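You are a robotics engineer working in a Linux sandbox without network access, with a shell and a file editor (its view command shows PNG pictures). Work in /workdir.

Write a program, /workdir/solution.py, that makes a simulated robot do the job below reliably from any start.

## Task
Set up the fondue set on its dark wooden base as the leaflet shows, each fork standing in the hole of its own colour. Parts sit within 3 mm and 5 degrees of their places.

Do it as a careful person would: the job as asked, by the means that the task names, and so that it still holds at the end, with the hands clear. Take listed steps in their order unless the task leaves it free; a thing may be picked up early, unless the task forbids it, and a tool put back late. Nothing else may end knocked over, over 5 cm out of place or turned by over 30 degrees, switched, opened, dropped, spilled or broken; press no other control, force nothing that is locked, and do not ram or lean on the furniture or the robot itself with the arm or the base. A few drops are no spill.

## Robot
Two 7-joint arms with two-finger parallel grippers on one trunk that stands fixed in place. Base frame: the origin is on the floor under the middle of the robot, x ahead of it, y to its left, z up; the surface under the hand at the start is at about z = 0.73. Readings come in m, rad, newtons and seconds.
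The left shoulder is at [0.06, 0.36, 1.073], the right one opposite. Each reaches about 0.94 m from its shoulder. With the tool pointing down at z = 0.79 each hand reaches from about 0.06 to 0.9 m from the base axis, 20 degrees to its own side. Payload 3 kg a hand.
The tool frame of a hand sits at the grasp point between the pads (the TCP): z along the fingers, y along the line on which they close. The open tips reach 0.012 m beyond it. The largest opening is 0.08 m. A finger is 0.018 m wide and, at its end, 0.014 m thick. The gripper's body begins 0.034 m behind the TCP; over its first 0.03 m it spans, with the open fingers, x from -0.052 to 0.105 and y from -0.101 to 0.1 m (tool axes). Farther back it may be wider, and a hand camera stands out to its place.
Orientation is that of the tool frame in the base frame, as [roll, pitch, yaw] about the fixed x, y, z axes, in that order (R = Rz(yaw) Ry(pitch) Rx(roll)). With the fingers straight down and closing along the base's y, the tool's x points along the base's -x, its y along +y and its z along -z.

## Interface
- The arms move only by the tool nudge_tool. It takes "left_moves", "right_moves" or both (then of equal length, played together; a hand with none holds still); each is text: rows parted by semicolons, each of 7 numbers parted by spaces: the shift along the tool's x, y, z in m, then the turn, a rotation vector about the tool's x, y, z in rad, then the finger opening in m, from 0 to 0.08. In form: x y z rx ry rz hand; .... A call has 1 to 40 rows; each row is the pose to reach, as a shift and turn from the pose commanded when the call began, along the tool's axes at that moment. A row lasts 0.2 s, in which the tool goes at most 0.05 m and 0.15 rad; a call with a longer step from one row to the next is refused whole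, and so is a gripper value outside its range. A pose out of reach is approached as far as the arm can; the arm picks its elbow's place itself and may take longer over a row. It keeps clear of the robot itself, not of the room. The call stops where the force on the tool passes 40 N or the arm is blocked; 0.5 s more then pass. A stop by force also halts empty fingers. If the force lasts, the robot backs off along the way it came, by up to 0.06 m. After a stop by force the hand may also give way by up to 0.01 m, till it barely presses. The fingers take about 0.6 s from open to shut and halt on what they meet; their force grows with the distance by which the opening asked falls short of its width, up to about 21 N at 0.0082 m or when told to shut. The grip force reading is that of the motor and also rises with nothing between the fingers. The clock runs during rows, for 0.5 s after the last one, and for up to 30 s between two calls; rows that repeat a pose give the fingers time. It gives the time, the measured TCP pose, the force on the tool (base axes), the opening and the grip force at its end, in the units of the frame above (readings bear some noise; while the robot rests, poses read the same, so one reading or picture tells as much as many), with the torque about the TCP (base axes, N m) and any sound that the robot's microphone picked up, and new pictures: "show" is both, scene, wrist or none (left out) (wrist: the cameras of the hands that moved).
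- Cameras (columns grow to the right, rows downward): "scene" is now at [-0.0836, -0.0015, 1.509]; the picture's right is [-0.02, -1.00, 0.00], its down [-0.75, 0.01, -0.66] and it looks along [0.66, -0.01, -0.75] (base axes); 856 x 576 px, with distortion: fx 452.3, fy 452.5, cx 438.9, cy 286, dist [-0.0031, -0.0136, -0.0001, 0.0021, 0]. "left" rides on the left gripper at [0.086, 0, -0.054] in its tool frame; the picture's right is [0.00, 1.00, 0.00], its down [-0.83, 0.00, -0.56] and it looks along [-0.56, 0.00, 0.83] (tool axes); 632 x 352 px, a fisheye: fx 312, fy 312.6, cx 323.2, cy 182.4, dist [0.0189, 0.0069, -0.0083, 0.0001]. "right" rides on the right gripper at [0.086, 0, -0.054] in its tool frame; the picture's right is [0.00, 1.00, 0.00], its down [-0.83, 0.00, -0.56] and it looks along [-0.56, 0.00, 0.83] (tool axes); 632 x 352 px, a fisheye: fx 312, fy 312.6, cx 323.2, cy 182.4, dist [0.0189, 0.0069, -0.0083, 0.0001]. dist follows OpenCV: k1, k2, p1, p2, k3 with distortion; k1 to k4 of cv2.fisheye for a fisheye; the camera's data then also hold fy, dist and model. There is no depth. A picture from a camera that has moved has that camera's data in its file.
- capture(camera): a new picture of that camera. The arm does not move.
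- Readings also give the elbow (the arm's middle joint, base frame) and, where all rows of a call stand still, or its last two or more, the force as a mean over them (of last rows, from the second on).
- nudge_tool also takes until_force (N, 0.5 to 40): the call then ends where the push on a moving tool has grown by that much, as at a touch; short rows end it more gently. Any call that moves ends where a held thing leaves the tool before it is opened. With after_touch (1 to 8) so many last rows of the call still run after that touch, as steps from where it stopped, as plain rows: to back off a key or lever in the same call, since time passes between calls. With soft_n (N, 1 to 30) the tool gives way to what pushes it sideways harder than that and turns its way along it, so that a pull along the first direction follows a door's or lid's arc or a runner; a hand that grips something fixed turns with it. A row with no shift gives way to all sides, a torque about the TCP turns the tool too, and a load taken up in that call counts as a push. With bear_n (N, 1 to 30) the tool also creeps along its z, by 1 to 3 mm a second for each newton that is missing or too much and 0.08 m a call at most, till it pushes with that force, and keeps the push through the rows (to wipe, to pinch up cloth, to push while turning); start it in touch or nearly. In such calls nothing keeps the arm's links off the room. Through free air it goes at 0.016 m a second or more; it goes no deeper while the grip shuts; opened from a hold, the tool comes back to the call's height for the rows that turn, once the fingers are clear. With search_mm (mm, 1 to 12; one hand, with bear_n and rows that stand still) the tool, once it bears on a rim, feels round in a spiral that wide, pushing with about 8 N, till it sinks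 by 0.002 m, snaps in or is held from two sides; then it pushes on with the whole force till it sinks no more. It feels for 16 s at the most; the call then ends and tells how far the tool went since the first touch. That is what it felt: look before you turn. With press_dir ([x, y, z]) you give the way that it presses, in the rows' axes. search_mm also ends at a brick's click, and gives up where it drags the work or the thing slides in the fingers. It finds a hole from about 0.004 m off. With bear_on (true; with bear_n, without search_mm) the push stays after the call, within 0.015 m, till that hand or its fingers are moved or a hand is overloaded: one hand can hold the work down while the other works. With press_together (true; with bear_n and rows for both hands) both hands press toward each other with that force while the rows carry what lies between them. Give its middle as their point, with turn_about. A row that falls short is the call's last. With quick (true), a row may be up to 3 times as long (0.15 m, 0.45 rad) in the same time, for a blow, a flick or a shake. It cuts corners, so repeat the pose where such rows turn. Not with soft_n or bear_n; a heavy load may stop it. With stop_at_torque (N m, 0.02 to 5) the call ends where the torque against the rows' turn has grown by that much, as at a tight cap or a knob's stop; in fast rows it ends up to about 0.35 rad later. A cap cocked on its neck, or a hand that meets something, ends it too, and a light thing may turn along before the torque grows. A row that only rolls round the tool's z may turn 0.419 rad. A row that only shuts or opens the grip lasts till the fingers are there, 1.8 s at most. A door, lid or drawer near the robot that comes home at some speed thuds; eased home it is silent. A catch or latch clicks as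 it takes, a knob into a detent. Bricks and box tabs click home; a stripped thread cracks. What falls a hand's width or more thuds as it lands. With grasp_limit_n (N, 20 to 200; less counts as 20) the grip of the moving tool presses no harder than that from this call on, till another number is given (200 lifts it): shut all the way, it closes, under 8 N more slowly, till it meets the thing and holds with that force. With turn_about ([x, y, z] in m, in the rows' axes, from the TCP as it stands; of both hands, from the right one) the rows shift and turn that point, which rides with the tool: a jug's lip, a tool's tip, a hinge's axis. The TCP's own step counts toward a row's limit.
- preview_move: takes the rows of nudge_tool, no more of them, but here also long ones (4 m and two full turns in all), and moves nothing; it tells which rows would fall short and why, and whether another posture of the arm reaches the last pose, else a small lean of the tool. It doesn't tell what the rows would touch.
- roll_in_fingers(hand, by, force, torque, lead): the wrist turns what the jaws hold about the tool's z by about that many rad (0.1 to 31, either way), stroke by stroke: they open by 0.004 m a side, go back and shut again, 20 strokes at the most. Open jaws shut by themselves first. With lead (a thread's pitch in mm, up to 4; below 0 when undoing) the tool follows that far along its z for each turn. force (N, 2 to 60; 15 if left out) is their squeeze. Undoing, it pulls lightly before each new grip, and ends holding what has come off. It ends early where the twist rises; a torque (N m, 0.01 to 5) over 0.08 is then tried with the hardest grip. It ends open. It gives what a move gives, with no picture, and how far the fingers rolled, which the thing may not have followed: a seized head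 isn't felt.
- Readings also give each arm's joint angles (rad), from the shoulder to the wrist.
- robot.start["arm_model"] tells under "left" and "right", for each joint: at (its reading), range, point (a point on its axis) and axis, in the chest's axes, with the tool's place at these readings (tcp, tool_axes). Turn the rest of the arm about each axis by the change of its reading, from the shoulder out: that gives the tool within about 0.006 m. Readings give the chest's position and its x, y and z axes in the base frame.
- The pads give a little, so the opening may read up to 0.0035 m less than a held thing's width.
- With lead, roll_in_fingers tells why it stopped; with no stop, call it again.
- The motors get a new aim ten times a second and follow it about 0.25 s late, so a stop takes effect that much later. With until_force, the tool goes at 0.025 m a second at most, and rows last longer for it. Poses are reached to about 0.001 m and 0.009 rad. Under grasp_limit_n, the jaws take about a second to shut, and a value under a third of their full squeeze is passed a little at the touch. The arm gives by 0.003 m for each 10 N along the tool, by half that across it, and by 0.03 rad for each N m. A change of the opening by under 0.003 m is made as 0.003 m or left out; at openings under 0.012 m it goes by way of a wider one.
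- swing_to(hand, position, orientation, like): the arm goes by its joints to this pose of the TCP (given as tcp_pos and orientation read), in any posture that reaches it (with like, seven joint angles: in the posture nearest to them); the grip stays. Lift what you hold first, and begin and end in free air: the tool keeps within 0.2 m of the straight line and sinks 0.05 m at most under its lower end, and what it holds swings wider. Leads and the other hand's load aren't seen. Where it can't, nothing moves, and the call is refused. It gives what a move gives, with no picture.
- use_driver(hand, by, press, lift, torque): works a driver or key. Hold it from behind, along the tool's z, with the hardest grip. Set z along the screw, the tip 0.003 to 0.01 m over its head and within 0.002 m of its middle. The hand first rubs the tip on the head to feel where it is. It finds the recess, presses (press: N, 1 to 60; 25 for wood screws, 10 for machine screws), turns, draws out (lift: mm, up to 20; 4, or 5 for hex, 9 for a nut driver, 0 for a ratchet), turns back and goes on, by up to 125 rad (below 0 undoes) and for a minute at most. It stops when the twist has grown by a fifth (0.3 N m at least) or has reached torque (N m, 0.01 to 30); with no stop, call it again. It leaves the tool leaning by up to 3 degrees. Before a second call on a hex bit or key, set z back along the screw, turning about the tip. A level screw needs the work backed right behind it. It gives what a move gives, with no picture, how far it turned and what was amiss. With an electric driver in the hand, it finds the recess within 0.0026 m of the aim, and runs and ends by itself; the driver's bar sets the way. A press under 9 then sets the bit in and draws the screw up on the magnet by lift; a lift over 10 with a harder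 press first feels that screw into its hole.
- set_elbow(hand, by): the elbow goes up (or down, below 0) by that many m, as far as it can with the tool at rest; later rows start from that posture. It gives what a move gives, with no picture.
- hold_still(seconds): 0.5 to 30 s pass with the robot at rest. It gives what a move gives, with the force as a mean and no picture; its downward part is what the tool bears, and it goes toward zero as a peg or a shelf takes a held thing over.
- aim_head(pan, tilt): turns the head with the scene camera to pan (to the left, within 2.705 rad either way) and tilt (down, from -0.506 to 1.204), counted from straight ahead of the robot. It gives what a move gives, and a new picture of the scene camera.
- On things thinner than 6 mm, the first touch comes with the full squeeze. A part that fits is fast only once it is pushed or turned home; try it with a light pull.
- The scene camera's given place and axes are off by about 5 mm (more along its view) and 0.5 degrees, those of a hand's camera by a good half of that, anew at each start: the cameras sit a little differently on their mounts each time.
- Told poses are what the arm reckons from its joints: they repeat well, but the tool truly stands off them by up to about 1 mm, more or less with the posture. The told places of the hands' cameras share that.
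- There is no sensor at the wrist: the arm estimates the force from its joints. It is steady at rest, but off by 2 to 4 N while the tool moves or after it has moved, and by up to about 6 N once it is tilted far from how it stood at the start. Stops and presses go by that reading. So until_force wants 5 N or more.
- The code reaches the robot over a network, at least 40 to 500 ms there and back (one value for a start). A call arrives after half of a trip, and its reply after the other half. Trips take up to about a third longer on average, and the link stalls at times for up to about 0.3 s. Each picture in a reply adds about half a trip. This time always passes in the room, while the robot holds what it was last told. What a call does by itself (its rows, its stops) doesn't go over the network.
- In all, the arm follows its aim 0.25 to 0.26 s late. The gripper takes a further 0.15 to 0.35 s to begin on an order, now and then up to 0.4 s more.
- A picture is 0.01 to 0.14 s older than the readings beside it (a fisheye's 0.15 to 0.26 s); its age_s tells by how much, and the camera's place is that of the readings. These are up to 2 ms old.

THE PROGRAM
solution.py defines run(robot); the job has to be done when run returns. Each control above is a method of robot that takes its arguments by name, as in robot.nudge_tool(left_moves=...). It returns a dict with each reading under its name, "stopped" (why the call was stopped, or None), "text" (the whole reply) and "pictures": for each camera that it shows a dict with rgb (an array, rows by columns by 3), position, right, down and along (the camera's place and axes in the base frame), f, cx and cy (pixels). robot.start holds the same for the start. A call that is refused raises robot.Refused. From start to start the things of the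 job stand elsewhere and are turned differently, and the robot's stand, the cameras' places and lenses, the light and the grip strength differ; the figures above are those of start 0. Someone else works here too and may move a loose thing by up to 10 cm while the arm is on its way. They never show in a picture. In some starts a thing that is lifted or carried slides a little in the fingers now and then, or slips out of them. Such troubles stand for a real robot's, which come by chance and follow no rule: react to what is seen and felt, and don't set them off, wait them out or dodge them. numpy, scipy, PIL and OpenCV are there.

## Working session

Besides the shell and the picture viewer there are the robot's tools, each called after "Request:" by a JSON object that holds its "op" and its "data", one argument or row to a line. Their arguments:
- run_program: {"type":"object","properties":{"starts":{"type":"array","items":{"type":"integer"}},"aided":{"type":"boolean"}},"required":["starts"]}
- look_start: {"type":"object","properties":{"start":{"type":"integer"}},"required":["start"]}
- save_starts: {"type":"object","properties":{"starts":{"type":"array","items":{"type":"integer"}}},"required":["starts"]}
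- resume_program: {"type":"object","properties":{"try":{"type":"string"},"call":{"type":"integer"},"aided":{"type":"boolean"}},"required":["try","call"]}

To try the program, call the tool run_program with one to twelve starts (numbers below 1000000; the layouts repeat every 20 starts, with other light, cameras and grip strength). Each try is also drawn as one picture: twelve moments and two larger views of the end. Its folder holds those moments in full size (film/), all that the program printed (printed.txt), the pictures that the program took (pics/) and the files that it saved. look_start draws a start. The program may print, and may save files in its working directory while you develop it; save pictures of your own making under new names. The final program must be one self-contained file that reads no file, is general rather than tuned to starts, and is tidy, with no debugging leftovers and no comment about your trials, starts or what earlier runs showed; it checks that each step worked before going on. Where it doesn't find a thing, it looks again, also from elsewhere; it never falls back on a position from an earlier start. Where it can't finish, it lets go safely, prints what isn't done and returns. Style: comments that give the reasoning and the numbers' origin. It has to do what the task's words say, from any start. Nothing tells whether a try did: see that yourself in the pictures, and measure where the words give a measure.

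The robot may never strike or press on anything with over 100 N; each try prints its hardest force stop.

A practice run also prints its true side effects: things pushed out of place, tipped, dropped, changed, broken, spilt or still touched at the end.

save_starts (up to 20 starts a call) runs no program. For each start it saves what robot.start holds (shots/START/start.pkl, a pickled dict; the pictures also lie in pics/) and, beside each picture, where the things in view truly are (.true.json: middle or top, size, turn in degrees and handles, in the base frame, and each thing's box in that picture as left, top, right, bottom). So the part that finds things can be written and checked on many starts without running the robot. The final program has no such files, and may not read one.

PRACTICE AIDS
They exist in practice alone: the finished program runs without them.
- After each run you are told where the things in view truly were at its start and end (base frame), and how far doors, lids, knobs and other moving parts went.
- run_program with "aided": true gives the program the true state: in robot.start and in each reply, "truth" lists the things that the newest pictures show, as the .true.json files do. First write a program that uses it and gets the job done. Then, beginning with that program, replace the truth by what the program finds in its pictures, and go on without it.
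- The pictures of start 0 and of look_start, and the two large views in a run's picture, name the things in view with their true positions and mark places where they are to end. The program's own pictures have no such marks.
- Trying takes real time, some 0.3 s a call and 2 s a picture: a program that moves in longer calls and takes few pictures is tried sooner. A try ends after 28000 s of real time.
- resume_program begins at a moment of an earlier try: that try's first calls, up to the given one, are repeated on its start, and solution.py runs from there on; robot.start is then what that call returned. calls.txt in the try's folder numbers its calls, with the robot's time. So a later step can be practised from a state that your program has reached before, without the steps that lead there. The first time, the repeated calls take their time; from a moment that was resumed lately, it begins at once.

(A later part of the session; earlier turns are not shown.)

Request:
{"op": "run_program", "data": {
  "starts": [211,218,220,221,222,223,225,226,227,228,229,230],
  "aided": true
}}

```text
start 211: the program ran to its end; ended at 1138 s after 321 calls; force stops 0; side effects: none; picture: runs/026_start211/film.png
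truly, at the start (base frame, m): burner cup middle [0.447, -0.037, 0.754], turned -92.0 degrees; burner crown middle [0.525, -0.07, 0.751], turned 90.0 degrees; stand leg middle [0.515, -0.15, 0.786], turned 90.0 degrees; stand leg middle [0.515, -0.195, 0.786], turned 90.0 degrees; stand leg middle [0.515, -0.24, 0.786], turned 90.0 degrees; pot ring middle [0.695, -0.43, 0.751], turned 90.0 degrees; cheese pot middle [0.731, 0.224, 0.779], turned -77.0 degrees; splash collar middle [0.537, -0.35, 0.751], turned 90.0 degrees; fondue fork middle [0.525, 0.253, 0.836], turned 90.0 degrees; fondue fork middle [0.525, 0.127, 0.836], turned 90.0 degrees; fondue fork middle [0.525, 0.295, 0.836], turned 90.0 degrees; fondue fork middle [0.525, 0.085, 0.836], turned 90.0 degrees; fondue fork middle [0.525, 0.211, 0.836], turned 90.0 degrees; fondue fork middle [0.525, 0.169, 0.836], turned 90.0 degrees; peg middle [0.36, 0.2, 0.738], turned 174.0 degrees; peg middle [0.355, 0.255, 0.738], turned -175.0 degrees
truly, at the end (base frame, m): burner cup middle [0.677, -0.099, 0.767], turned 58.0 degrees; burner crown middle [0.677, -0.099, 0.79], turned 90.0 degrees; stand leg middle [0.707, -0.151, 0.794], turned -118.0 degrees; stand leg middle [0.618, -0.1, 0.794], turned 98.0 degrees; pot ring middle [0.677, -0.1, 0.833], turned -150.0 degrees; cheese pot middle [0.677, -0.1, 0.871], turned -90.0 degrees; splash collar middle [0.677, -0.1, 0.915], turned 96.0 degrees; fondue fork middle [0.727, -0.227, 0.846], turned 90.0 degrees; fondue fork middle [0.677, -0.227, 0.846], turned 90.0 degrees; fondue fork middle [0.627, -0.227, 0.846], turned -90.0 degrees; fondue fork middle [0.727, 0.027, 0.846], turned 90.0 degrees; fondue fork middle [0.677, 0.027, 0.846], turned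 90.0 degrees; fondue fork middle [0.627, 0.027, 0.846], turned 90.0 degrees; teal t-shirt middle [0.418, 0.578, 0.752], its own corners (two of the hem, then the upper outer ends) [[0.376, 0.598, 0.731], [0.411, 0.564, 0.752], [0.334, 0.645, 0.733], [0.386, 0.504, 0.731]], the middle of its top edge [0.518, 0.656, 0.734], 24% lying open; fondue leaflet middle [0.35, -0.3, 0.863], turned 90.0 degrees
 TROUBLES #59 SLIP, #149 SLIP, #188 SLIP, #199 SLIP misfits cu0.2 cr0.3 le0.2 le0.2 le0.2 ri0.2 po0.2 co0.2 fo0.5 fo0.6 fo0.0 fo0.4 fo0.0 fo0.2 []

start 218: the program ran to its end; ended at 636 s after 197 calls; force stops 0; side effects: none; picture: runs/026_start218/film.png
truly, at the start (base frame, m): burner cup middle [0.454, 0.238, 0.756], turned 128.0 degrees; burner crown middle [0.497, 0.06, 0.751], turned 149.0 degrees; stand leg middle [0.515, -0.1, 0.786], turned 90.0 degrees; stand leg middle [0.515, -0.145, 0.786], turned 90.0 degrees; stand leg middle [0.515, -0.19, 0.786], turned 90.0 degrees; pot ring middle [0.695, -0.38, 0.751], turned 90.0 degrees; cheese pot middle [0.708, 0.3, 0.779], turned -31.0 degrees; splash collar middle [0.537, -0.3, 0.751], turned 90.0 degrees; fondue fork middle [0.525, 0.303, 0.836], turned 90.0 degrees; fondue fork middle [0.525, 0.177, 0.836], turned 90.0 degrees; fondue fork middle [0.525, 0.345, 0.836], turned 90.0 degrees; fondue fork middle [0.525, 0.135, 0.836], turned 90.0 degrees; fondue fork middle [0.525, 0.261, 0.836], turned 90.0 degrees; fondue fork middle [0.525, 0.219, 0.836], turned 90.0 degrees; peg middle [0.355, 0.305, 0.738], turned -175.0 degrees; peg middle [0.36, 0.25, 0.738], turned 174.0 degrees
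truly, at the end (base frame, m): burner cup middle [0.678, -0.05, 0.767], turned 137.0 degrees; burner crown middle [0.677, -0.05, 0.79], turned -120.0 degrees; stand leg middle [0.707, 0.001, 0.794], turned 142.0 degrees; stand leg middle [0.706, -0.101, 0.794], turned 91.0 degrees; stand leg middle [0.618, -0.05, 0.794], turned 90.0 degrees; pot ring middle [0.677, -0.051, 0.833], turned -150.0 degrees; cheese pot middle [0.677, -0.051, 0.871], turned -90.0 degrees; splash collar middle [0.678, -0.05, 0.915], turned 135.0 degrees; fondue fork middle [0.727, -0.177, 0.846], turned 90.0 degrees; fondue fork middle [0.677, -0.177, 0.846], turned 90.0 degrees; fondue fork middle [0.627, -0.177, 0.846], turned -90.0 degrees; fondue fork middle [0.727, 0.077, 0.846], turned 90.0 degrees; fondue fork middle [0.677, 0.077, 0.846], turned 90.0 degrees; fondue fork middle [0.627, 0.077, 0.846], turned 90.0 degrees; teal t-shirt middle [0.418, 0.628, 0.752], its own corners (two of the hem, then the upper outer ends) [[0.376, 0.648, 0.731], [0.411, 0.614, 0.752], [0.334, 0.695, 0.733], [0.386, 0.554, 0.731]], the middle of its top edge [0.518, 0.706, 0.734], 24% lying open
 TROUBLES  misfits cu0.4 cr0.2 le0.2 le0.2 le0.2 ri0.2 po0.1 co0.6 fo0.1 fo0.1 fo0.1 fo0.2 fo0.3 fo0.2 []

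start 220: the program ran to its end; ended at 946 s after 272 calls; force stops 0; side effects: none; picture: runs/026_start220/film.png
truly, at the start (base frame, m): burner cup middle [0.447, 0.09, 0.754], turned -26.0 degrees; burner crown middle [0.525, -0.07, 0.751], turned 90.0 degrees; stand leg middle [0.515, -0.15, 0.786], turned 90.0 degrees; stand leg middle [0.515, -0.195, 0.786], turned 90.0 degrees; stand leg middle [0.515, -0.24, 0.786], turned 90.0 degrees; pot ring middle [0.695, -0.43, 0.751], turned 90.0 degrees; cheese pot middle [0.647, 0.211, 0.779], turned -169.0 degrees; splash collar middle [0.537, -0.35, 0.751], turned 90.0 degrees; fondue fork middle [0.525, 0.253, 0.836], turned 90.0 degrees; fondue fork middle [0.525, 0.127, 0.836], turned 90.0 degrees; fondue fork middle [0.525, 0.295, 0.836], turned 90.0 degrees; fondue fork middle [0.525, 0.085, 0.836], turned 90.0 degrees; fondue fork middle [0.525, 0.211, 0.836], turned 90.0 degrees; fondue fork middle [0.525, 0.169, 0.836], turned 90.0 degrees; fondue base middle [0.677, -0.1, 0.761], turned 90.0 degrees; fondue parts board middle [0.615, -0.1, 0.749], turned 90.0 degrees
truly, at the end (base frame, m): burner cup middle [0.677, -0.099, 0.767], turned -32.0 degrees; burner crown middle [0.677, -0.099, 0.79], turned 90.0 degrees; stand leg middle [0.706, -0.049, 0.794], turned 122.0 degrees; stand leg middle [0.706, -0.151, 0.794], turned 83.0 degrees; stand leg middle [0.618, -0.1, 0.794], turned 98.0 degrees; pot ring middle [0.677, -0.1, 0.833], turned -150.0 degrees; cheese pot middle [0.678, -0.1, 0.871], turned 90.0 degrees; splash collar middle [0.678, -0.1, 0.915], turned 114.0 degrees; fondue fork middle [0.727, -0.226, 0.846], turned 90.0 degrees; fondue fork middle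 [0.677, -0.227, 0.846], turned 90.0 degrees; fondue fork middle [0.627, -0.227, 0.846], turned -90.0 degrees; fondue fork middle [0.727, 0.027, 0.846], turned 90.0 degrees; fondue fork middle [0.677, 0.027, 0.846], turned 90.0 degrees; fondue fork middle [0.627, 0.027, 0.846], turned 90.0 degrees; teal t-shirt middle [0.418, 0.578, 0.752], its own corners (two of the hem, then the upper outer ends) [[0.376, 0.598, 0.731], [0.411, 0.564, 0.752], [0.334, 0.645, 0.733], [0.386, 0.504, 0.731]], the middle of its top edge [0.517, 0.656, 0.734], 24% lying open
 TROUBLES #143 SLIP, #158 SLIP misfits cu0.2 cr0.3 le0.3 le0.3 le0.3 ri0.1 po0.2 co0.7 fo0.3 fo0.1 fo0.2 fo0.4 fo0.1 fo0.2 []

start 221: the program ran to its end; ended at 576 s after 183 calls; force stops 0; side effects: none; picture: runs/026_start221/film.png
truly, at the start (base frame, m): burner cup middle [0.485, 0.174, 0.753], turned -177.0 degrees; burner crown middle [0.558, -0.161, 0.751], turned 37.0 degrees; stand leg middle [0.565, -0.25, 0.786], turned 90.0 degrees; stand leg middle [0.565, -0.295, 0.786], turned 90.0 degrees; stand leg middle [0.565, -0.34, 0.786], turned 90.0 degrees; pot ring middle [0.745, -0.53, 0.751], turned 90.0 degrees; cheese pot middle [0.785, 0.111, 0.779], turned 134.0 degrees; splash collar middle [0.587, -0.45, 0.751], turned 90.0 degrees; fondue fork middle [0.575, 0.153, 0.836], turned 90.0 degrees; fondue fork middle [0.575, 0.027, 0.836], turned 90.0 degrees; fondue fork middle [0.575, 0.195, 0.836], turned 90.0 degrees; fondue fork middle [0.575, -0.015, 0.836], turned 90.0 degrees; fondue fork middle [0.575, 0.111, 0.836], turned 90.0 degrees; fondue fork middle [0.575, 0.069, 0.836], turned 90.0 degrees; fondue parts board middle [0.665, -0.2, 0.749], turned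 90.0 degrees; fondue base middle [0.727, -0.2, 0.761], turned 90.0 degrees
truly, at the end (base frame, m): burner cup middle [0.728, -0.2, 0.767], turned 169.0 degrees; burner crown middle [0.729, -0.2, 0.79], turned -1.0 degrees; stand leg middle [0.757, -0.149, 0.794], turned 120.0 degrees; stand leg middle [0.757, -0.251, 0.794], turned 83.0 degrees; stand leg middle [0.668, -0.2, 0.794], turned 97.0 degrees; pot ring middle [0.727, -0.2, 0.833], turned -150.0 degrees; cheese pot middle [0.728, -0.2, 0.871], turned 90.0 degrees; splash collar middle [0.728, -0.2, 0.915], turned 165.0 degrees; fondue fork middle [0.777, -0.327, 0.846], turned 90.0 degrees; fondue fork middle [0.727, -0.327, 0.846], turned 90.0 degrees; fondue fork middle [0.677, -0.327, 0.846], turned 89.0 degrees; fondue fork middle [0.777, -0.072, 0.846], turned 90.0 degrees; fondue fork middle [0.727, -0.072, 0.846], turned 90.0 degrees; fondue fork middle [0.677, -0.073, 0.846], turned 90.0 degrees; fondue leaflet middle [0.4, -0.4, 0.863], turned 90.0 degrees; teal t-shirt middle [0.468, 0.478, 0.752], its own corners (two of the hem, then the upper outer ends) [[0.426, 0.498, 0.731], [0.461, 0.464, 0.752], [0.384, 0.545, 0.733], [0.436, 0.404, 0.731]], the middle of its top edge [0.567, 0.556, 0.734], 24% lying open
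 TROUBLES  misfits cu0.3 cr0.4 le0.1 le0.2 le0.2 ri0.1 po0.2 co0.2 fo0.4 fo0.5 fo0.5 fo0.3 fo0.2 fo0.2 []

start 222: the program ran to its end; ended at 589 s after 188 calls; force stops 0; side effects: none; picture: runs/026_start222/film.png
truly, at the start (base frame, m): burner cup middle [0.517, 0.054, 0.757], turned -14.0 degrees; burner crown middle [0.493, -0.062, 0.747], turned -62.0 degrees; stand leg middle [0.565, -0.2, 0.786], turned 90.0 degrees; stand leg middle [0.565, -0.245, 0.786], turned 90.0 degrees; stand leg middle [0.565, -0.29, 0.786], turned 90.0 degrees; pot ring middle [0.745, -0.48, 0.751], turned 90.0 degrees; cheese pot middle [0.737, 0.11, 0.779], turned 102.0 degrees; splash collar middle [0.587, -0.4, 0.751], turned 90.0 degrees; fondue fork middle [0.575, 0.203, 0.836], turned 90.0 degrees; fondue fork middle [0.575, 0.077, 0.836], turned 90.0 degrees; fondue fork middle [0.575, 0.245, 0.836], turned 90.0 degrees; fondue fork middle [0.575, 0.035, 0.836], turned 90.0 degrees; fondue fork middle [0.575, 0.161, 0.836], turned 90.0 degrees; fondue fork middle [0.575, 0.119, 0.836], turned 90.0 degrees; fondue leaflet middle [0.398, -0.364, 0.863], turned 90.0 degrees; peg middle [0.405, 0.205, 0.738], turned -175.0 degrees
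truly, at the end (base frame, m): burner cup middle [0.726, -0.15, 0.767], turned -14.0 degrees; burner crown middle [0.727, -0.151, 0.79], turned -120.0 degrees; stand leg middle [0.757, -0.099, 0.794], turned 152.0 degrees; stand leg middle [0.756, -0.201, 0.794], turned 98.0 degrees; stand leg middle [0.668, -0.15, 0.794], turned 96.0 degrees; pot ring middle [0.726, -0.151, 0.833], turned -150.0 degrees; cheese pot middle [0.726, -0.15, 0.871], turned 90.0 degrees; splash collar middle [0.727, -0.151, 0.915], turned 104.0 degrees; fondue fork middle [0.777, -0.277, 0.846], turned 89.0 degrees; fondue fork middle [0.727, -0.277, 0.846], turned 90.0 degrees; fondue fork middle [0.677, -0.277, 0.846], turned 89.0 degrees; fondue fork middle [0.777, -0.023, 0.846], turned 89.0 degrees; fondue fork middle [0.727, -0.023, 0.846], turned 90.0 degrees; fondue fork middle [0.677, -0.023, 0.846], turned 90.0 degrees; teal t-shirt middle [0.468, 0.528, 0.752], its own corners (two of the hem, then the upper outer ends) [[0.426, 0.548, 0.731], [0.461, 0.514, 0.752], [0.384, 0.595, 0.733], [0.436, 0.454, 0.731]], the middle of its top edge [0.568, 0.606, 0.734], 24% lying open; fondue leaflet middle [0.398, -0.364, 0.863], turned 90.0 degrees
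 TROUBLES  misfits cu0.4 cr0.3 le0.1 le0.2 le0.2 ri0.4 po0.3 co0.3 fo0.4 fo0.6 fo0.2 fo0.4 fo0.3 fo0.3 []

start 223: the program ran to its end; ended at 652 s after 186 calls; force stops 0; side effects: none; picture: runs/026_start223/film.png
truly, at the start (base frame, m): burner cup middle [0.463, 0.13, 0.757], turned -61.0 degrees; burner crown middle [0.551, -0.088, 0.751], turned -102.0 degrees; stand leg middle [0.515, -0.2, 0.786], turned 90.0 degrees; stand leg middle [0.515, -0.245, 0.786], turned 90.0 degrees; stand leg middle [0.515, -0.29, 0.786], turned 90.0 degrees; pot ring middle [0.695, -0.48, 0.751], turned 90.0 degrees; cheese pot middle [0.656, 0.201, 0.779], turned -174.0 degrees; splash collar middle [0.537, -0.4, 0.751], turned 90.0 degrees; fondue fork middle [0.525, 0.203, 0.836], turned 90.0 degrees; fondue fork middle [0.525, 0.077, 0.836], turned 90.0 degrees; fondue fork middle [0.525, 0.245, 0.836], turned 90.0 degrees; fondue fork middle [0.525, 0.035, 0.836], turned 90.0 degrees; fondue fork middle [0.525, 0.161, 0.836], turned 90.0 degrees; fondue fork middle [0.525, 0.119, 0.836], turned 90.0 degrees; fondue parts board middle [0.615, -0.15, 0.749], turned 90.0 degrees; fondue base middle [0.677, -0.15, 0.761], turned 90.0 degrees
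truly, at the end (base frame, m): burner cup middle [0.677, -0.149, 0.767], turned -90.0 degrees; burner crown middle [0.677, -0.148, 0.79], turned -119.0 degrees; stand leg middle [0.707, -0.201, 0.794], turned 91.0 degrees; stand leg middle [0.618, -0.15, 0.794], turned 90.0 degrees; pot ring middle [0.677, -0.15, 0.833], turned -150.0 degrees; cheese pot middle [0.678, -0.151, 0.871], turned -89.0 degrees; splash collar middle [0.678, -0.151, 0.915], turned 113.0 degrees; fondue fork middle [0.727, -0.276, 0.846], turned 90.0 degrees; fondue fork middle [0.677, -0.276, 0.846], turned 90.0 degrees; fondue fork middle [0.627, -0.276, 0.846], turned 90.0 degrees; fondue fork middle [0.727, -0.023, 0.846], turned 90.0 degrees; fondue fork middle [0.677, -0.023, 0.846], turned 90.0 degrees; fondue fork middle [0.627, -0.023, 0.846], turned 90.0 degrees; teal t-shirt middle [0.418, 0.528, 0.752], its own corners (two of the hem, then the upper outer ends) [[0.376, 0.548, 0.731], [0.411, 0.514, 0.752], [0.334, 0.595, 0.733], [0.386, 0.454, 0.731]], the middle of its top edge [0.517, 0.606, 0.734], 24% lying open; fondue leaflet middle [0.344, -0.413, 0.863], turned 90.0 degrees
 TROUBLES  misfits cu0.3 cr0.5 le0.3 le0.1 le0.2 ri0.1 po0.5 co0.4 fo0.4 fo0.7 fo0.5 fo0.3 fo0.3 fo0.2 []

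start 225: the program ran to its end; ended at 739 s after 218 calls; force stops 0; side effects: none; picture: runs/026_start225/film.png
truly, at the start (base frame, m): burner cup middle [0.461, 0.082, 0.757], turned -78.0 degrees; burner crown middle [0.528, -0.088, 0.751], turned 3.0 degrees; stand leg middle [0.515, -0.15, 0.786], turned 90.0 degrees; stand leg middle [0.515, -0.195, 0.786], turned 90.0 degrees; stand leg middle [0.515, -0.24, 0.786], turned 90.0 degrees; pot ring middle [0.695, -0.43, 0.751], turned 90.0 degrees; cheese pot middle [0.716, 0.18, 0.779], turned 14.0 degrees; splash collar middle [0.537, -0.35, 0.751], turned 90.0 degrees; fondue fork middle [0.525, 0.253, 0.836], turned 90.0 degrees; fondue fork middle [0.525, 0.127, 0.836], turned 90.0 degrees; fondue fork middle [0.525, 0.295, 0.836], turned 90.0 degrees; fondue fork middle [0.525, 0.085, 0.836], turned 90.0 degrees; fondue fork middle [0.525, 0.211, 0.836], turned 90.0 degrees; fondue fork middle [0.525, 0.169, 0.836], turned 90.0 degrees; fondue base middle [0.677, -0.1, 0.761], turned 90.0 degrees; fondue leaflet middle [0.35, -0.3, 0.863], turned 90.0 degrees
truly, at the end (base frame, m): burner cup middle [0.676, -0.1, 0.767], turned -101.0 degrees; burner crown middle [0.676, -0.1, 0.79], turned 1.0 degrees; stand leg middle [0.707, -0.151, 0.794], turned 34.0 degrees; stand leg middle [0.618, -0.1, 0.794], turned 98.0 degrees; pot ring middle [0.677, -0.1, 0.833], turned -150.0 degrees; cheese pot middle [0.677, -0.099, 0.871], turned -90.0 degrees; splash collar middle [0.678, -0.1, 0.915], turned 107.0 degrees; fondue fork middle [0.727, -0.227, 0.846], turned 90.0 degrees; fondue fork middle [0.677, -0.226, 0.846], turned 90.0 degrees; fondue fork middle [0.627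, -0.226, 0.846], turned -90.0 degrees; fondue fork middle [0.727, 0.028, 0.846], turned 90.0 degrees; fondue fork middle [0.677, 0.028, 0.846], turned 90.0 degrees; fondue fork middle [0.627, 0.028, 0.846], turned 90.0 degrees; teal t-shirt middle [0.418, 0.578, 0.752], its own corners (two of the hem, then the upper outer ends) [[0.376, 0.598, 0.731], [0.411, 0.564, 0.752], [0.334, 0.645, 0.733], [0.386, 0.504, 0.731]], the middle of its top edge [0.517, 0.656, 0.734], 24% lying open; fondue leaflet middle [0.35, -0.3, 0.863], turned 90.0 degrees
 TROUBLES #58 SLIP misfits cu0.6 cr0.4 le0.3 le0.2 le0.1 ri0.1 po0.1 co0.4 fo0.2 fo0.6 fo0.2 fo0.3 fo0.1 fo0.3 []

start 226: the program ran to its end; ended at 559 s after 182 calls; force stops 0; side effects: none; picture: runs/026_start226/film.png
truly, at the start (base frame, m): burner cup middle [0.474, 0.131, 0.757], turned -103.0 degrees; burner crown middle [0.525, -0.17, 0.751], turned 90.0 degrees; stand leg middle [0.515, -0.25, 0.786], turned 90.0 degrees; stand leg middle [0.515, -0.295, 0.786], turned 90.0 degrees; stand leg middle [0.515, -0.34, 0.786], turned 90.0 degrees; pot ring middle [0.695, -0.53, 0.751], turned 90.0 degrees; cheese pot middle [0.708, 0.087, 0.779], turned 159.0 degrees; splash collar middle [0.537, -0.45, 0.751], turned 90.0 degrees; fondue fork middle [0.525, 0.153, 0.836], turned 90.0 degrees; fondue fork middle [0.525, 0.027, 0.836], turned 90.0 degrees; fondue fork middle [0.525, 0.195, 0.836], turned 90.0 degrees; fondue fork middle [0.525, -0.015, 0.836], turned 90.0 degrees; fondue fork middle [0.525, 0.111, 0.836], turned 90.0 degrees; fondue fork middle [0.525, 0.069, 0.836], turned 90.0 degrees; fondue base middle [0.677, -0.2, 0.761], turned 90.0 degrees; fondue parts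 board middle [0.615, -0.2, 0.749], turned 90.0 degrees
truly, at the end (base frame, m): burner cup middle [0.677, -0.2, 0.767], turned -126.0 degrees; burner crown middle [0.678, -0.2, 0.79], turned 60.0 degrees; stand leg middle [0.706, -0.251, 0.794], turned 91.0 degrees; stand leg middle [0.618, -0.2, 0.794], turned 97.0 degrees; pot ring middle [0.677, -0.2, 0.833], turned -150.0 degrees; cheese pot middle [0.677, -0.2, 0.871], turned 90.0 degrees; splash collar middle [0.678, -0.201, 0.915], turned 97.0 degrees; fondue fork middle [0.727, -0.326, 0.846], turned 90.0 degrees; fondue fork middle [0.677, -0.327, 0.846], turned 90.0 degrees; fondue fork middle [0.627, -0.327, 0.846], turned 90.0 degrees; fondue fork middle [0.727, -0.072, 0.846], turned 90.0 degrees; fondue fork middle [0.677, -0.072, 0.846], turned 90.0 degrees; fondue fork middle [0.627, -0.072, 0.846], turned 90.0 degrees; fondue leaflet middle [0.35, -0.4, 0.863], turned 90.0 degrees; teal t-shirt middle [0.418, 0.478, 0.752], its own corners (two of the hem, then the upper outer ends) [[0.376, 0.498, 0.731], [0.411, 0.464, 0.752], [0.334, 0.545, 0.733], [0.386, 0.404, 0.731]], the middle of its top edge [0.517, 0.556, 0.734], 24% lying open; folded t-shirt middle [0.39, 0.875, 0.761], turned -89.0 degrees
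 TROUBLES  misfits cu0.3 cr0.2 le0.2 le0.2 le0.2 ri0.3 po0.2 co0.3 fo0.2 fo0.6 fo0.6 fo0.3 fo0.2 fo0.2 []

start 227: the program ran to its end; ended at 623 s after 190 calls; force stops 0; side effects: none; picture: runs/026_start227/film.png
truly, at the start (base frame, m): burner cup middle [0.438, -0.082, 0.753], turned 134.0 degrees; burner crown middle [0.552, -0.129, 0.751], turned -163.0 degrees; stand leg middle [0.515, -0.2, 0.786], turned 90.0 degrees; stand leg middle [0.515, -0.245, 0.786], turned 90.0 degrees; stand leg middle [0.515, -0.29, 0.786], turned 90.0 degrees; pot ring middle [0.695, -0.48, 0.751], turned 90.0 degrees; cheese pot middle [0.706, 0.232, 0.779], turned -54.0 degrees; splash collar middle [0.537, -0.4, 0.751], turned 90.0 degrees; fondue fork middle [0.525, 0.203, 0.836], turned 90.0 degrees; fondue fork middle [0.525, 0.077, 0.836], turned 90.0 degrees; fondue fork middle [0.525, 0.245, 0.836], turned 90.0 degrees; fondue fork middle [0.525, 0.035, 0.836], turned 90.0 degrees; fondue fork middle [0.525, 0.161, 0.836], turned 90.0 degrees; fondue fork middle [0.525, 0.119, 0.836], turned 90.0 degrees; fondue leaflet middle [0.35, -0.35, 0.863], turned 90.0 degrees; fondue parts board middle [0.615, -0.15, 0.749], turned 90.0 degrees
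truly, at the end (base frame, m): burner cup middle [0.677, -0.149, 0.767], turned -98.0 degrees; burner crown middle [0.678, -0.149, 0.79], turned 179.0 degrees; stand leg middle [0.707, -0.201, 0.794], turned 83.0 degrees; stand leg middle [0.618, -0.15, 0.794], turned 91.0 degrees; pot ring middle [0.677, -0.15, 0.833], turned -150.0 degrees; cheese pot middle [0.678, -0.15, 0.871], turned 91.0 degrees; splash collar middle [0.678, -0.15, 0.915], turned 89.0 degrees; fondue fork middle [0.727, -0.277, 0.846], turned 90.0 degrees; fondue fork middle [0.677, -0.277, 0.846], turned 90.0 degrees; fondue fork middle [0.627, -0.277, 0.846], turned 90.0 degrees; fondue fork middle [0.727, -0.023, 0.846], turned 90.0 degrees; fondue fork middle [0.677, -0.023, 0.846], turned 90.0 degrees; fondue fork middle [0.627, -0.023, 0.846], turned 91.0 degrees; teal t-shirt middle [0.418, 0.528, 0.752], its own corners (two of the hem, then the upper outer ends) [[0.376, 0.548, 0.731], [0.411, 0.514, 0.752], [0.334, 0.595, 0.733], [0.386, 0.454, 0.731]], the middle of its top edge [0.518, 0.606, 0.734], 24% lying open; fondue leaflet middle [0.35, -0.35, 0.863], turned 90.0 degrees
 TROUBLES  misfits cu0.3 cr0.3 le0.1 le0.1 le0.1 ri0.1 po0.3 co0.4 fo0.3 fo0.6 fo0.4 fo0.1 fo0.1 fo0.1 []

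start 228: the program ran to its end; ended at 1064 s after 278 calls; force stops 0; side effects: none; picture: runs/026_start228/film.png
truly, at the start (base frame, m): burner cup middle [0.53, -0.008, 0.748], turned -167.0 degrees; burner crown middle [0.554, 0.149, 0.75], turned -169.0 degrees; stand leg middle [0.615, -0.15, 0.786], turned 90.0 degrees; stand leg middle [0.615, -0.195, 0.786], turned 90.0 degrees; stand leg middle [0.615, -0.24, 0.786], turned 90.0 degrees; pot ring middle [0.795, -0.43, 0.751], turned 90.0 degrees; cheese pot middle [0.755, 0.278, 0.779], turned -171.0 degrees; splash collar middle [0.637, -0.35, 0.751], turned 90.0 degrees; fondue fork middle [0.625, 0.253, 0.836], turned 90.0 degrees; fondue fork middle [0.625, 0.127, 0.836], turned 90.0 degrees; fondue fork middle [0.625, 0.295, 0.836], turned 90.0 degrees; fondue fork middle [0.625, 0.085, 0.836], turned 90.0 degrees; fondue fork middle [0.625, 0.211, 0.836], turned 90.0 degrees; fondue fork middle [0.625, 0.169, 0.836], turned 90.0 degrees; fondue leaflet middle [0.45, -0.3, 0.863], turned 90.0 degrees; fondue parts board middle [0.715, -0.1, 0.749], turned 90.0 degrees
truly, at the end (base frame, m): burner cup middle [0.777, -0.101, 0.767], turned 94.0 degrees; burner crown middle [0.778, -0.101, 0.79], turned 121.0 degrees; stand leg middle [0.807, -0.049, 0.794], turned -118.0 degrees; stand leg middle [0.806, -0.152, 0.794], turned 173.0 degrees; stand leg middle [0.718, -0.1, 0.794], turned 101.0 degrees; pot ring middle [0.777, -0.1, 0.833], turned -150.0 degrees; cheese pot middle [0.777, -0.1, 0.871], turned -89.0 degrees; splash collar middle [0.778, -0.1, 0.915], turned 76.0 degrees; fondue fork middle [0.827, -0.227, 0.846], turned 90.0 degrees; fondue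 fork middle [0.777, -0.227, 0.846], turned 92.0 degrees; fondue fork middle [0.727, -0.227, 0.846], turned 91.0 degrees; fondue fork middle [0.827, 0.027, 0.846], turned -90.0 degrees; fondue fork middle [0.777, 0.027, 0.846], turned -90.0 degrees; fondue fork middle [0.727, 0.027, 0.846], turned 90.0 degrees; teal t-shirt middle [0.518, 0.578, 0.752], its own corners (two of the hem, then the upper outer ends) [[0.476, 0.598, 0.731], [0.511, 0.564, 0.752], [0.434, 0.645, 0.733], [0.486, 0.504, 0.731]], the middle of its top edge [0.618, 0.656, 0.734], 24% lying open; fondue leaflet middle [0.45, -0.3, 0.863], turned 90.0 degrees
 TROUBLES #86 the leg has slid too far in the fingers to be ca, #173 SLIP misfits cu0.4 cr0.3 le0.2 le0.2 le0.3 ri0.1 po0.3 co0.7 fo0.5 fo0.2 fo0.2 fo0.3 fo0.1 fo0.1 []

start 229: the program ran to its end; ended at 682 s after 194 calls; force stops 0; side effects: none; picture: runs/026_start229/film.png
truly, at the start (base frame, m): burner cup middle [0.483, -0.076, 0.752], turned -36.0 degrees; burner crown middle [0.575, -0.12, 0.751], turned 90.0 degrees; stand leg middle [0.565, -0.2, 0.786], turned 90.0 degrees; stand leg middle [0.565, -0.245, 0.786], turned 90.0 degrees; stand leg middle [0.565, -0.29, 0.786], turned 90.0 degrees; pot ring middle [0.745, -0.48, 0.751], turned 90.0 degrees; cheese pot middle [0.786, 0.206, 0.779], turned -134.0 degrees; splash collar middle [0.587, -0.4, 0.751], turned 90.0 degrees; fondue fork middle [0.575, 0.203, 0.836], turned 90.0 degrees; fondue fork middle [0.575, 0.077, 0.836], turned 90.0 degrees; fondue fork middle [0.575, 0.245, 0.836], turned 90.0 degrees; fondue fork middle [0.575, 0.035, 0.836], turned 90.0 degrees; fondue fork middle [0.575, 0.161, 0.836], turned 90.0 degrees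; fondue fork middle [0.575, 0.119, 0.836], turned 90.0 degrees; fondue base middle [0.727, -0.15, 0.761], turned 90.0 degrees; fondue parts board middle [0.665, -0.15, 0.749], turned 90.0 degrees
truly, at the end (base frame, m): burner cup middle [0.726, -0.149, 0.767], turned 10.0 degrees; burner crown middle [0.726, -0.149, 0.79], turned 60.0 degrees; stand leg middle [0.757, -0.099, 0.794], turned 150.0 degrees; stand leg middle [0.757, -0.201, 0.794], turned 90.0 degrees; stand leg middle [0.668, -0.15, 0.794], turned 96.0 degrees; pot ring middle [0.727, -0.15, 0.833], turned -150.0 degrees; cheese pot middle [0.728, -0.15, 0.871], turned -90.0 degrees; splash collar middle [0.729, -0.15, 0.915], turned 106.0 degrees; fondue fork middle [0.777, -0.277, 0.846], turned 90.0 degrees; fondue fork middle [0.727, -0.277, 0.846], turned 90.0 degrees; fondue fork middle [0.677, -0.277, 0.846], turned 90.0 degrees; fondue fork middle [0.777, -0.022, 0.846], turned 90.0 degrees; fondue fork middle [0.727, -0.023, 0.846], turned 90.0 degrees; fondue fork middle [0.676, -0.022, 0.846], turned 90.0 degrees; teal t-shirt middle [0.468, 0.528, 0.752], its own corners (two of the hem, then the upper outer ends) [[0.426, 0.548, 0.731], [0.461, 0.514, 0.752], [0.384, 0.595, 0.733], [0.436, 0.454, 0.731]], the middle of its top edge [0.567, 0.606, 0.734], 24% lying open; fondue leaflet middle [0.4, -0.35, 0.863], turned 90.0 degrees
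 TROUBLES  misfits cu0.6 cr0.4 le0.3 le0.3 le0.2 ri0.1 po0.3 co0.5 fo0.4 fo0.6 fo0.5 fo0.4 fo0.3 fo0.3 []

start 230: the program ran to its end; ended at 2988 s after 520 calls; force stops 0; side effects: none; picture: runs/026_start230/film.png
truly, at the start (base frame, m): burner cup middle [0.547, -0.032, 0.754], turned -19.0 degrees; burner crown middle [0.625, -0.12, 0.751], turned 90.0 degrees; stand leg middle [0.615, -0.2, 0.786], turned 90.0 degrees; stand leg middle [0.615, -0.245, 0.786], turned 90.0 degrees; stand leg middle [0.615, -0.29, 0.786], turned 90.0 degrees; pot ring middle [0.795, -0.48, 0.751], turned 90.0 degrees; cheese pot middle [0.784, 0.103, 0.779], turned 75.0 degrees; splash collar middle [0.637, -0.4, 0.751], turned 90.0 degrees; fondue fork middle [0.625, 0.203, 0.836], turned 90.0 degrees; fondue fork middle [0.625, 0.077, 0.836], turned 90.0 degrees; fondue fork middle [0.625, 0.245, 0.836], turned 90.0 degrees; fondue fork middle [0.625, 0.035, 0.836], turned 90.0 degrees; fondue fork middle [0.625, 0.161, 0.836], turned 90.0 degrees; fondue fork middle [0.625, 0.119, 0.836], turned 90.0 degrees; fondue leaflet middle [0.45, -0.35, 0.863], turned 90.0 degrees; peg middle [0.455, 0.205, 0.738], turned -175.0 degrees
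truly, at the end (base frame, m): burner cup middle [0.778, -0.149, 0.767], turned -3.0 degrees; burner crown middle [0.778, -0.149, 0.79], turned 150.0 degrees; stand leg middle [0.807, -0.098, 0.794], turned -165.0 degrees; stand leg middle [0.807, -0.2, 0.794], turned -37.0 degrees; stand leg middle [0.718, -0.149, 0.794], turned 71.0 degrees; pot ring middle [0.795, -0.48, 0.751], turned 90.0 degrees; cheese pot middle [0.784, 0.103, 0.779], turned 75.0 degrees; splash collar middle [0.637, -0.4, 0.751], turned 90.0 degrees; fondue fork middle [0.625, 0.203, 0.836], turned 90.0 degrees; fondue fork middle [0.625, 0.077, 0.836], turned 90.0 degrees; fondue fork middle [0.827, -0.276, 0.846], turned 90.0 degrees; fondue fork middle [0.777, -0.276, 0.846], turned 91.0 degrees; fondue fork middle [0.625, 0.161, 0.836], turned 90.0 degrees; fondue fork middle [0.625, 0.119, 0.836], turned 90.0 degrees; peg tin middle [0.44, 0.06, 0.75], turned 90.0 degrees; fondue leaflet middle [0.45, -0.35, 0.863], turned 90.0 degrees
t(arms or self.arms, heights, place, distance, slant, facing))
           ~~~~~~~~~~~^^^^^^^^^^^^^^^^^^^^^^^^^^^^^^^^^^^^^^^^^^^^^^^^^^^^^^^^^^^^^^^^^^^^^^^^^^^^^
  File "solution.py", line 1862, in travel
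    self.park(self.other(arm))
    ~~~~~~~~~^^^^^^^^^^^^^^^^^
  File "solution.py", line 1854, in park
    arm.run(plan_route(arm, heights, goal))
    ~~~~~~~^^^^^^^^^^^^^^^^^^^^^^^^^^^^^^^^
  File "solution.py", line 689, in run
    reply = self.robot.nudge_tool(**{self.side + "_moves": ";".join(rows)}, **options)
  File "solution.py", line 2413, in call
    if s.n>=OPTS.get('cap',520): raise RuntimeError('CAP')
                                 ^^^^^^^^^^^^^^^^^^^^^^^^^
RuntimeError: CAP
 TROUBLES #51 the cup does not go in, #123 no hand camera can get a view there, #170 no hand camera can get a view there, #338 no hand camera can get a view there, #379 no hand camera can get a view there, #418 the leg is not where it seemed to be, #426 no hand camera can get a view there, #437 no hand camera can get a view there, #443 no grip on the leg has room and reach, #445 no hand camera can get a view there, #473 the leg is not where it seemed to be, #479 no hand camera can get a view there, #488 no grip on the leg has room and reach, #494 no hand camera can get a view there, #514 no hand camera can get a view there misfits cu0.5 cr0.5 leinf leinf le125.8 ri113.7 po89.7 co110.2 fo173.7 fo128.6 fo32.9 fo86.2 fo79.7 fo58.6 []
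```

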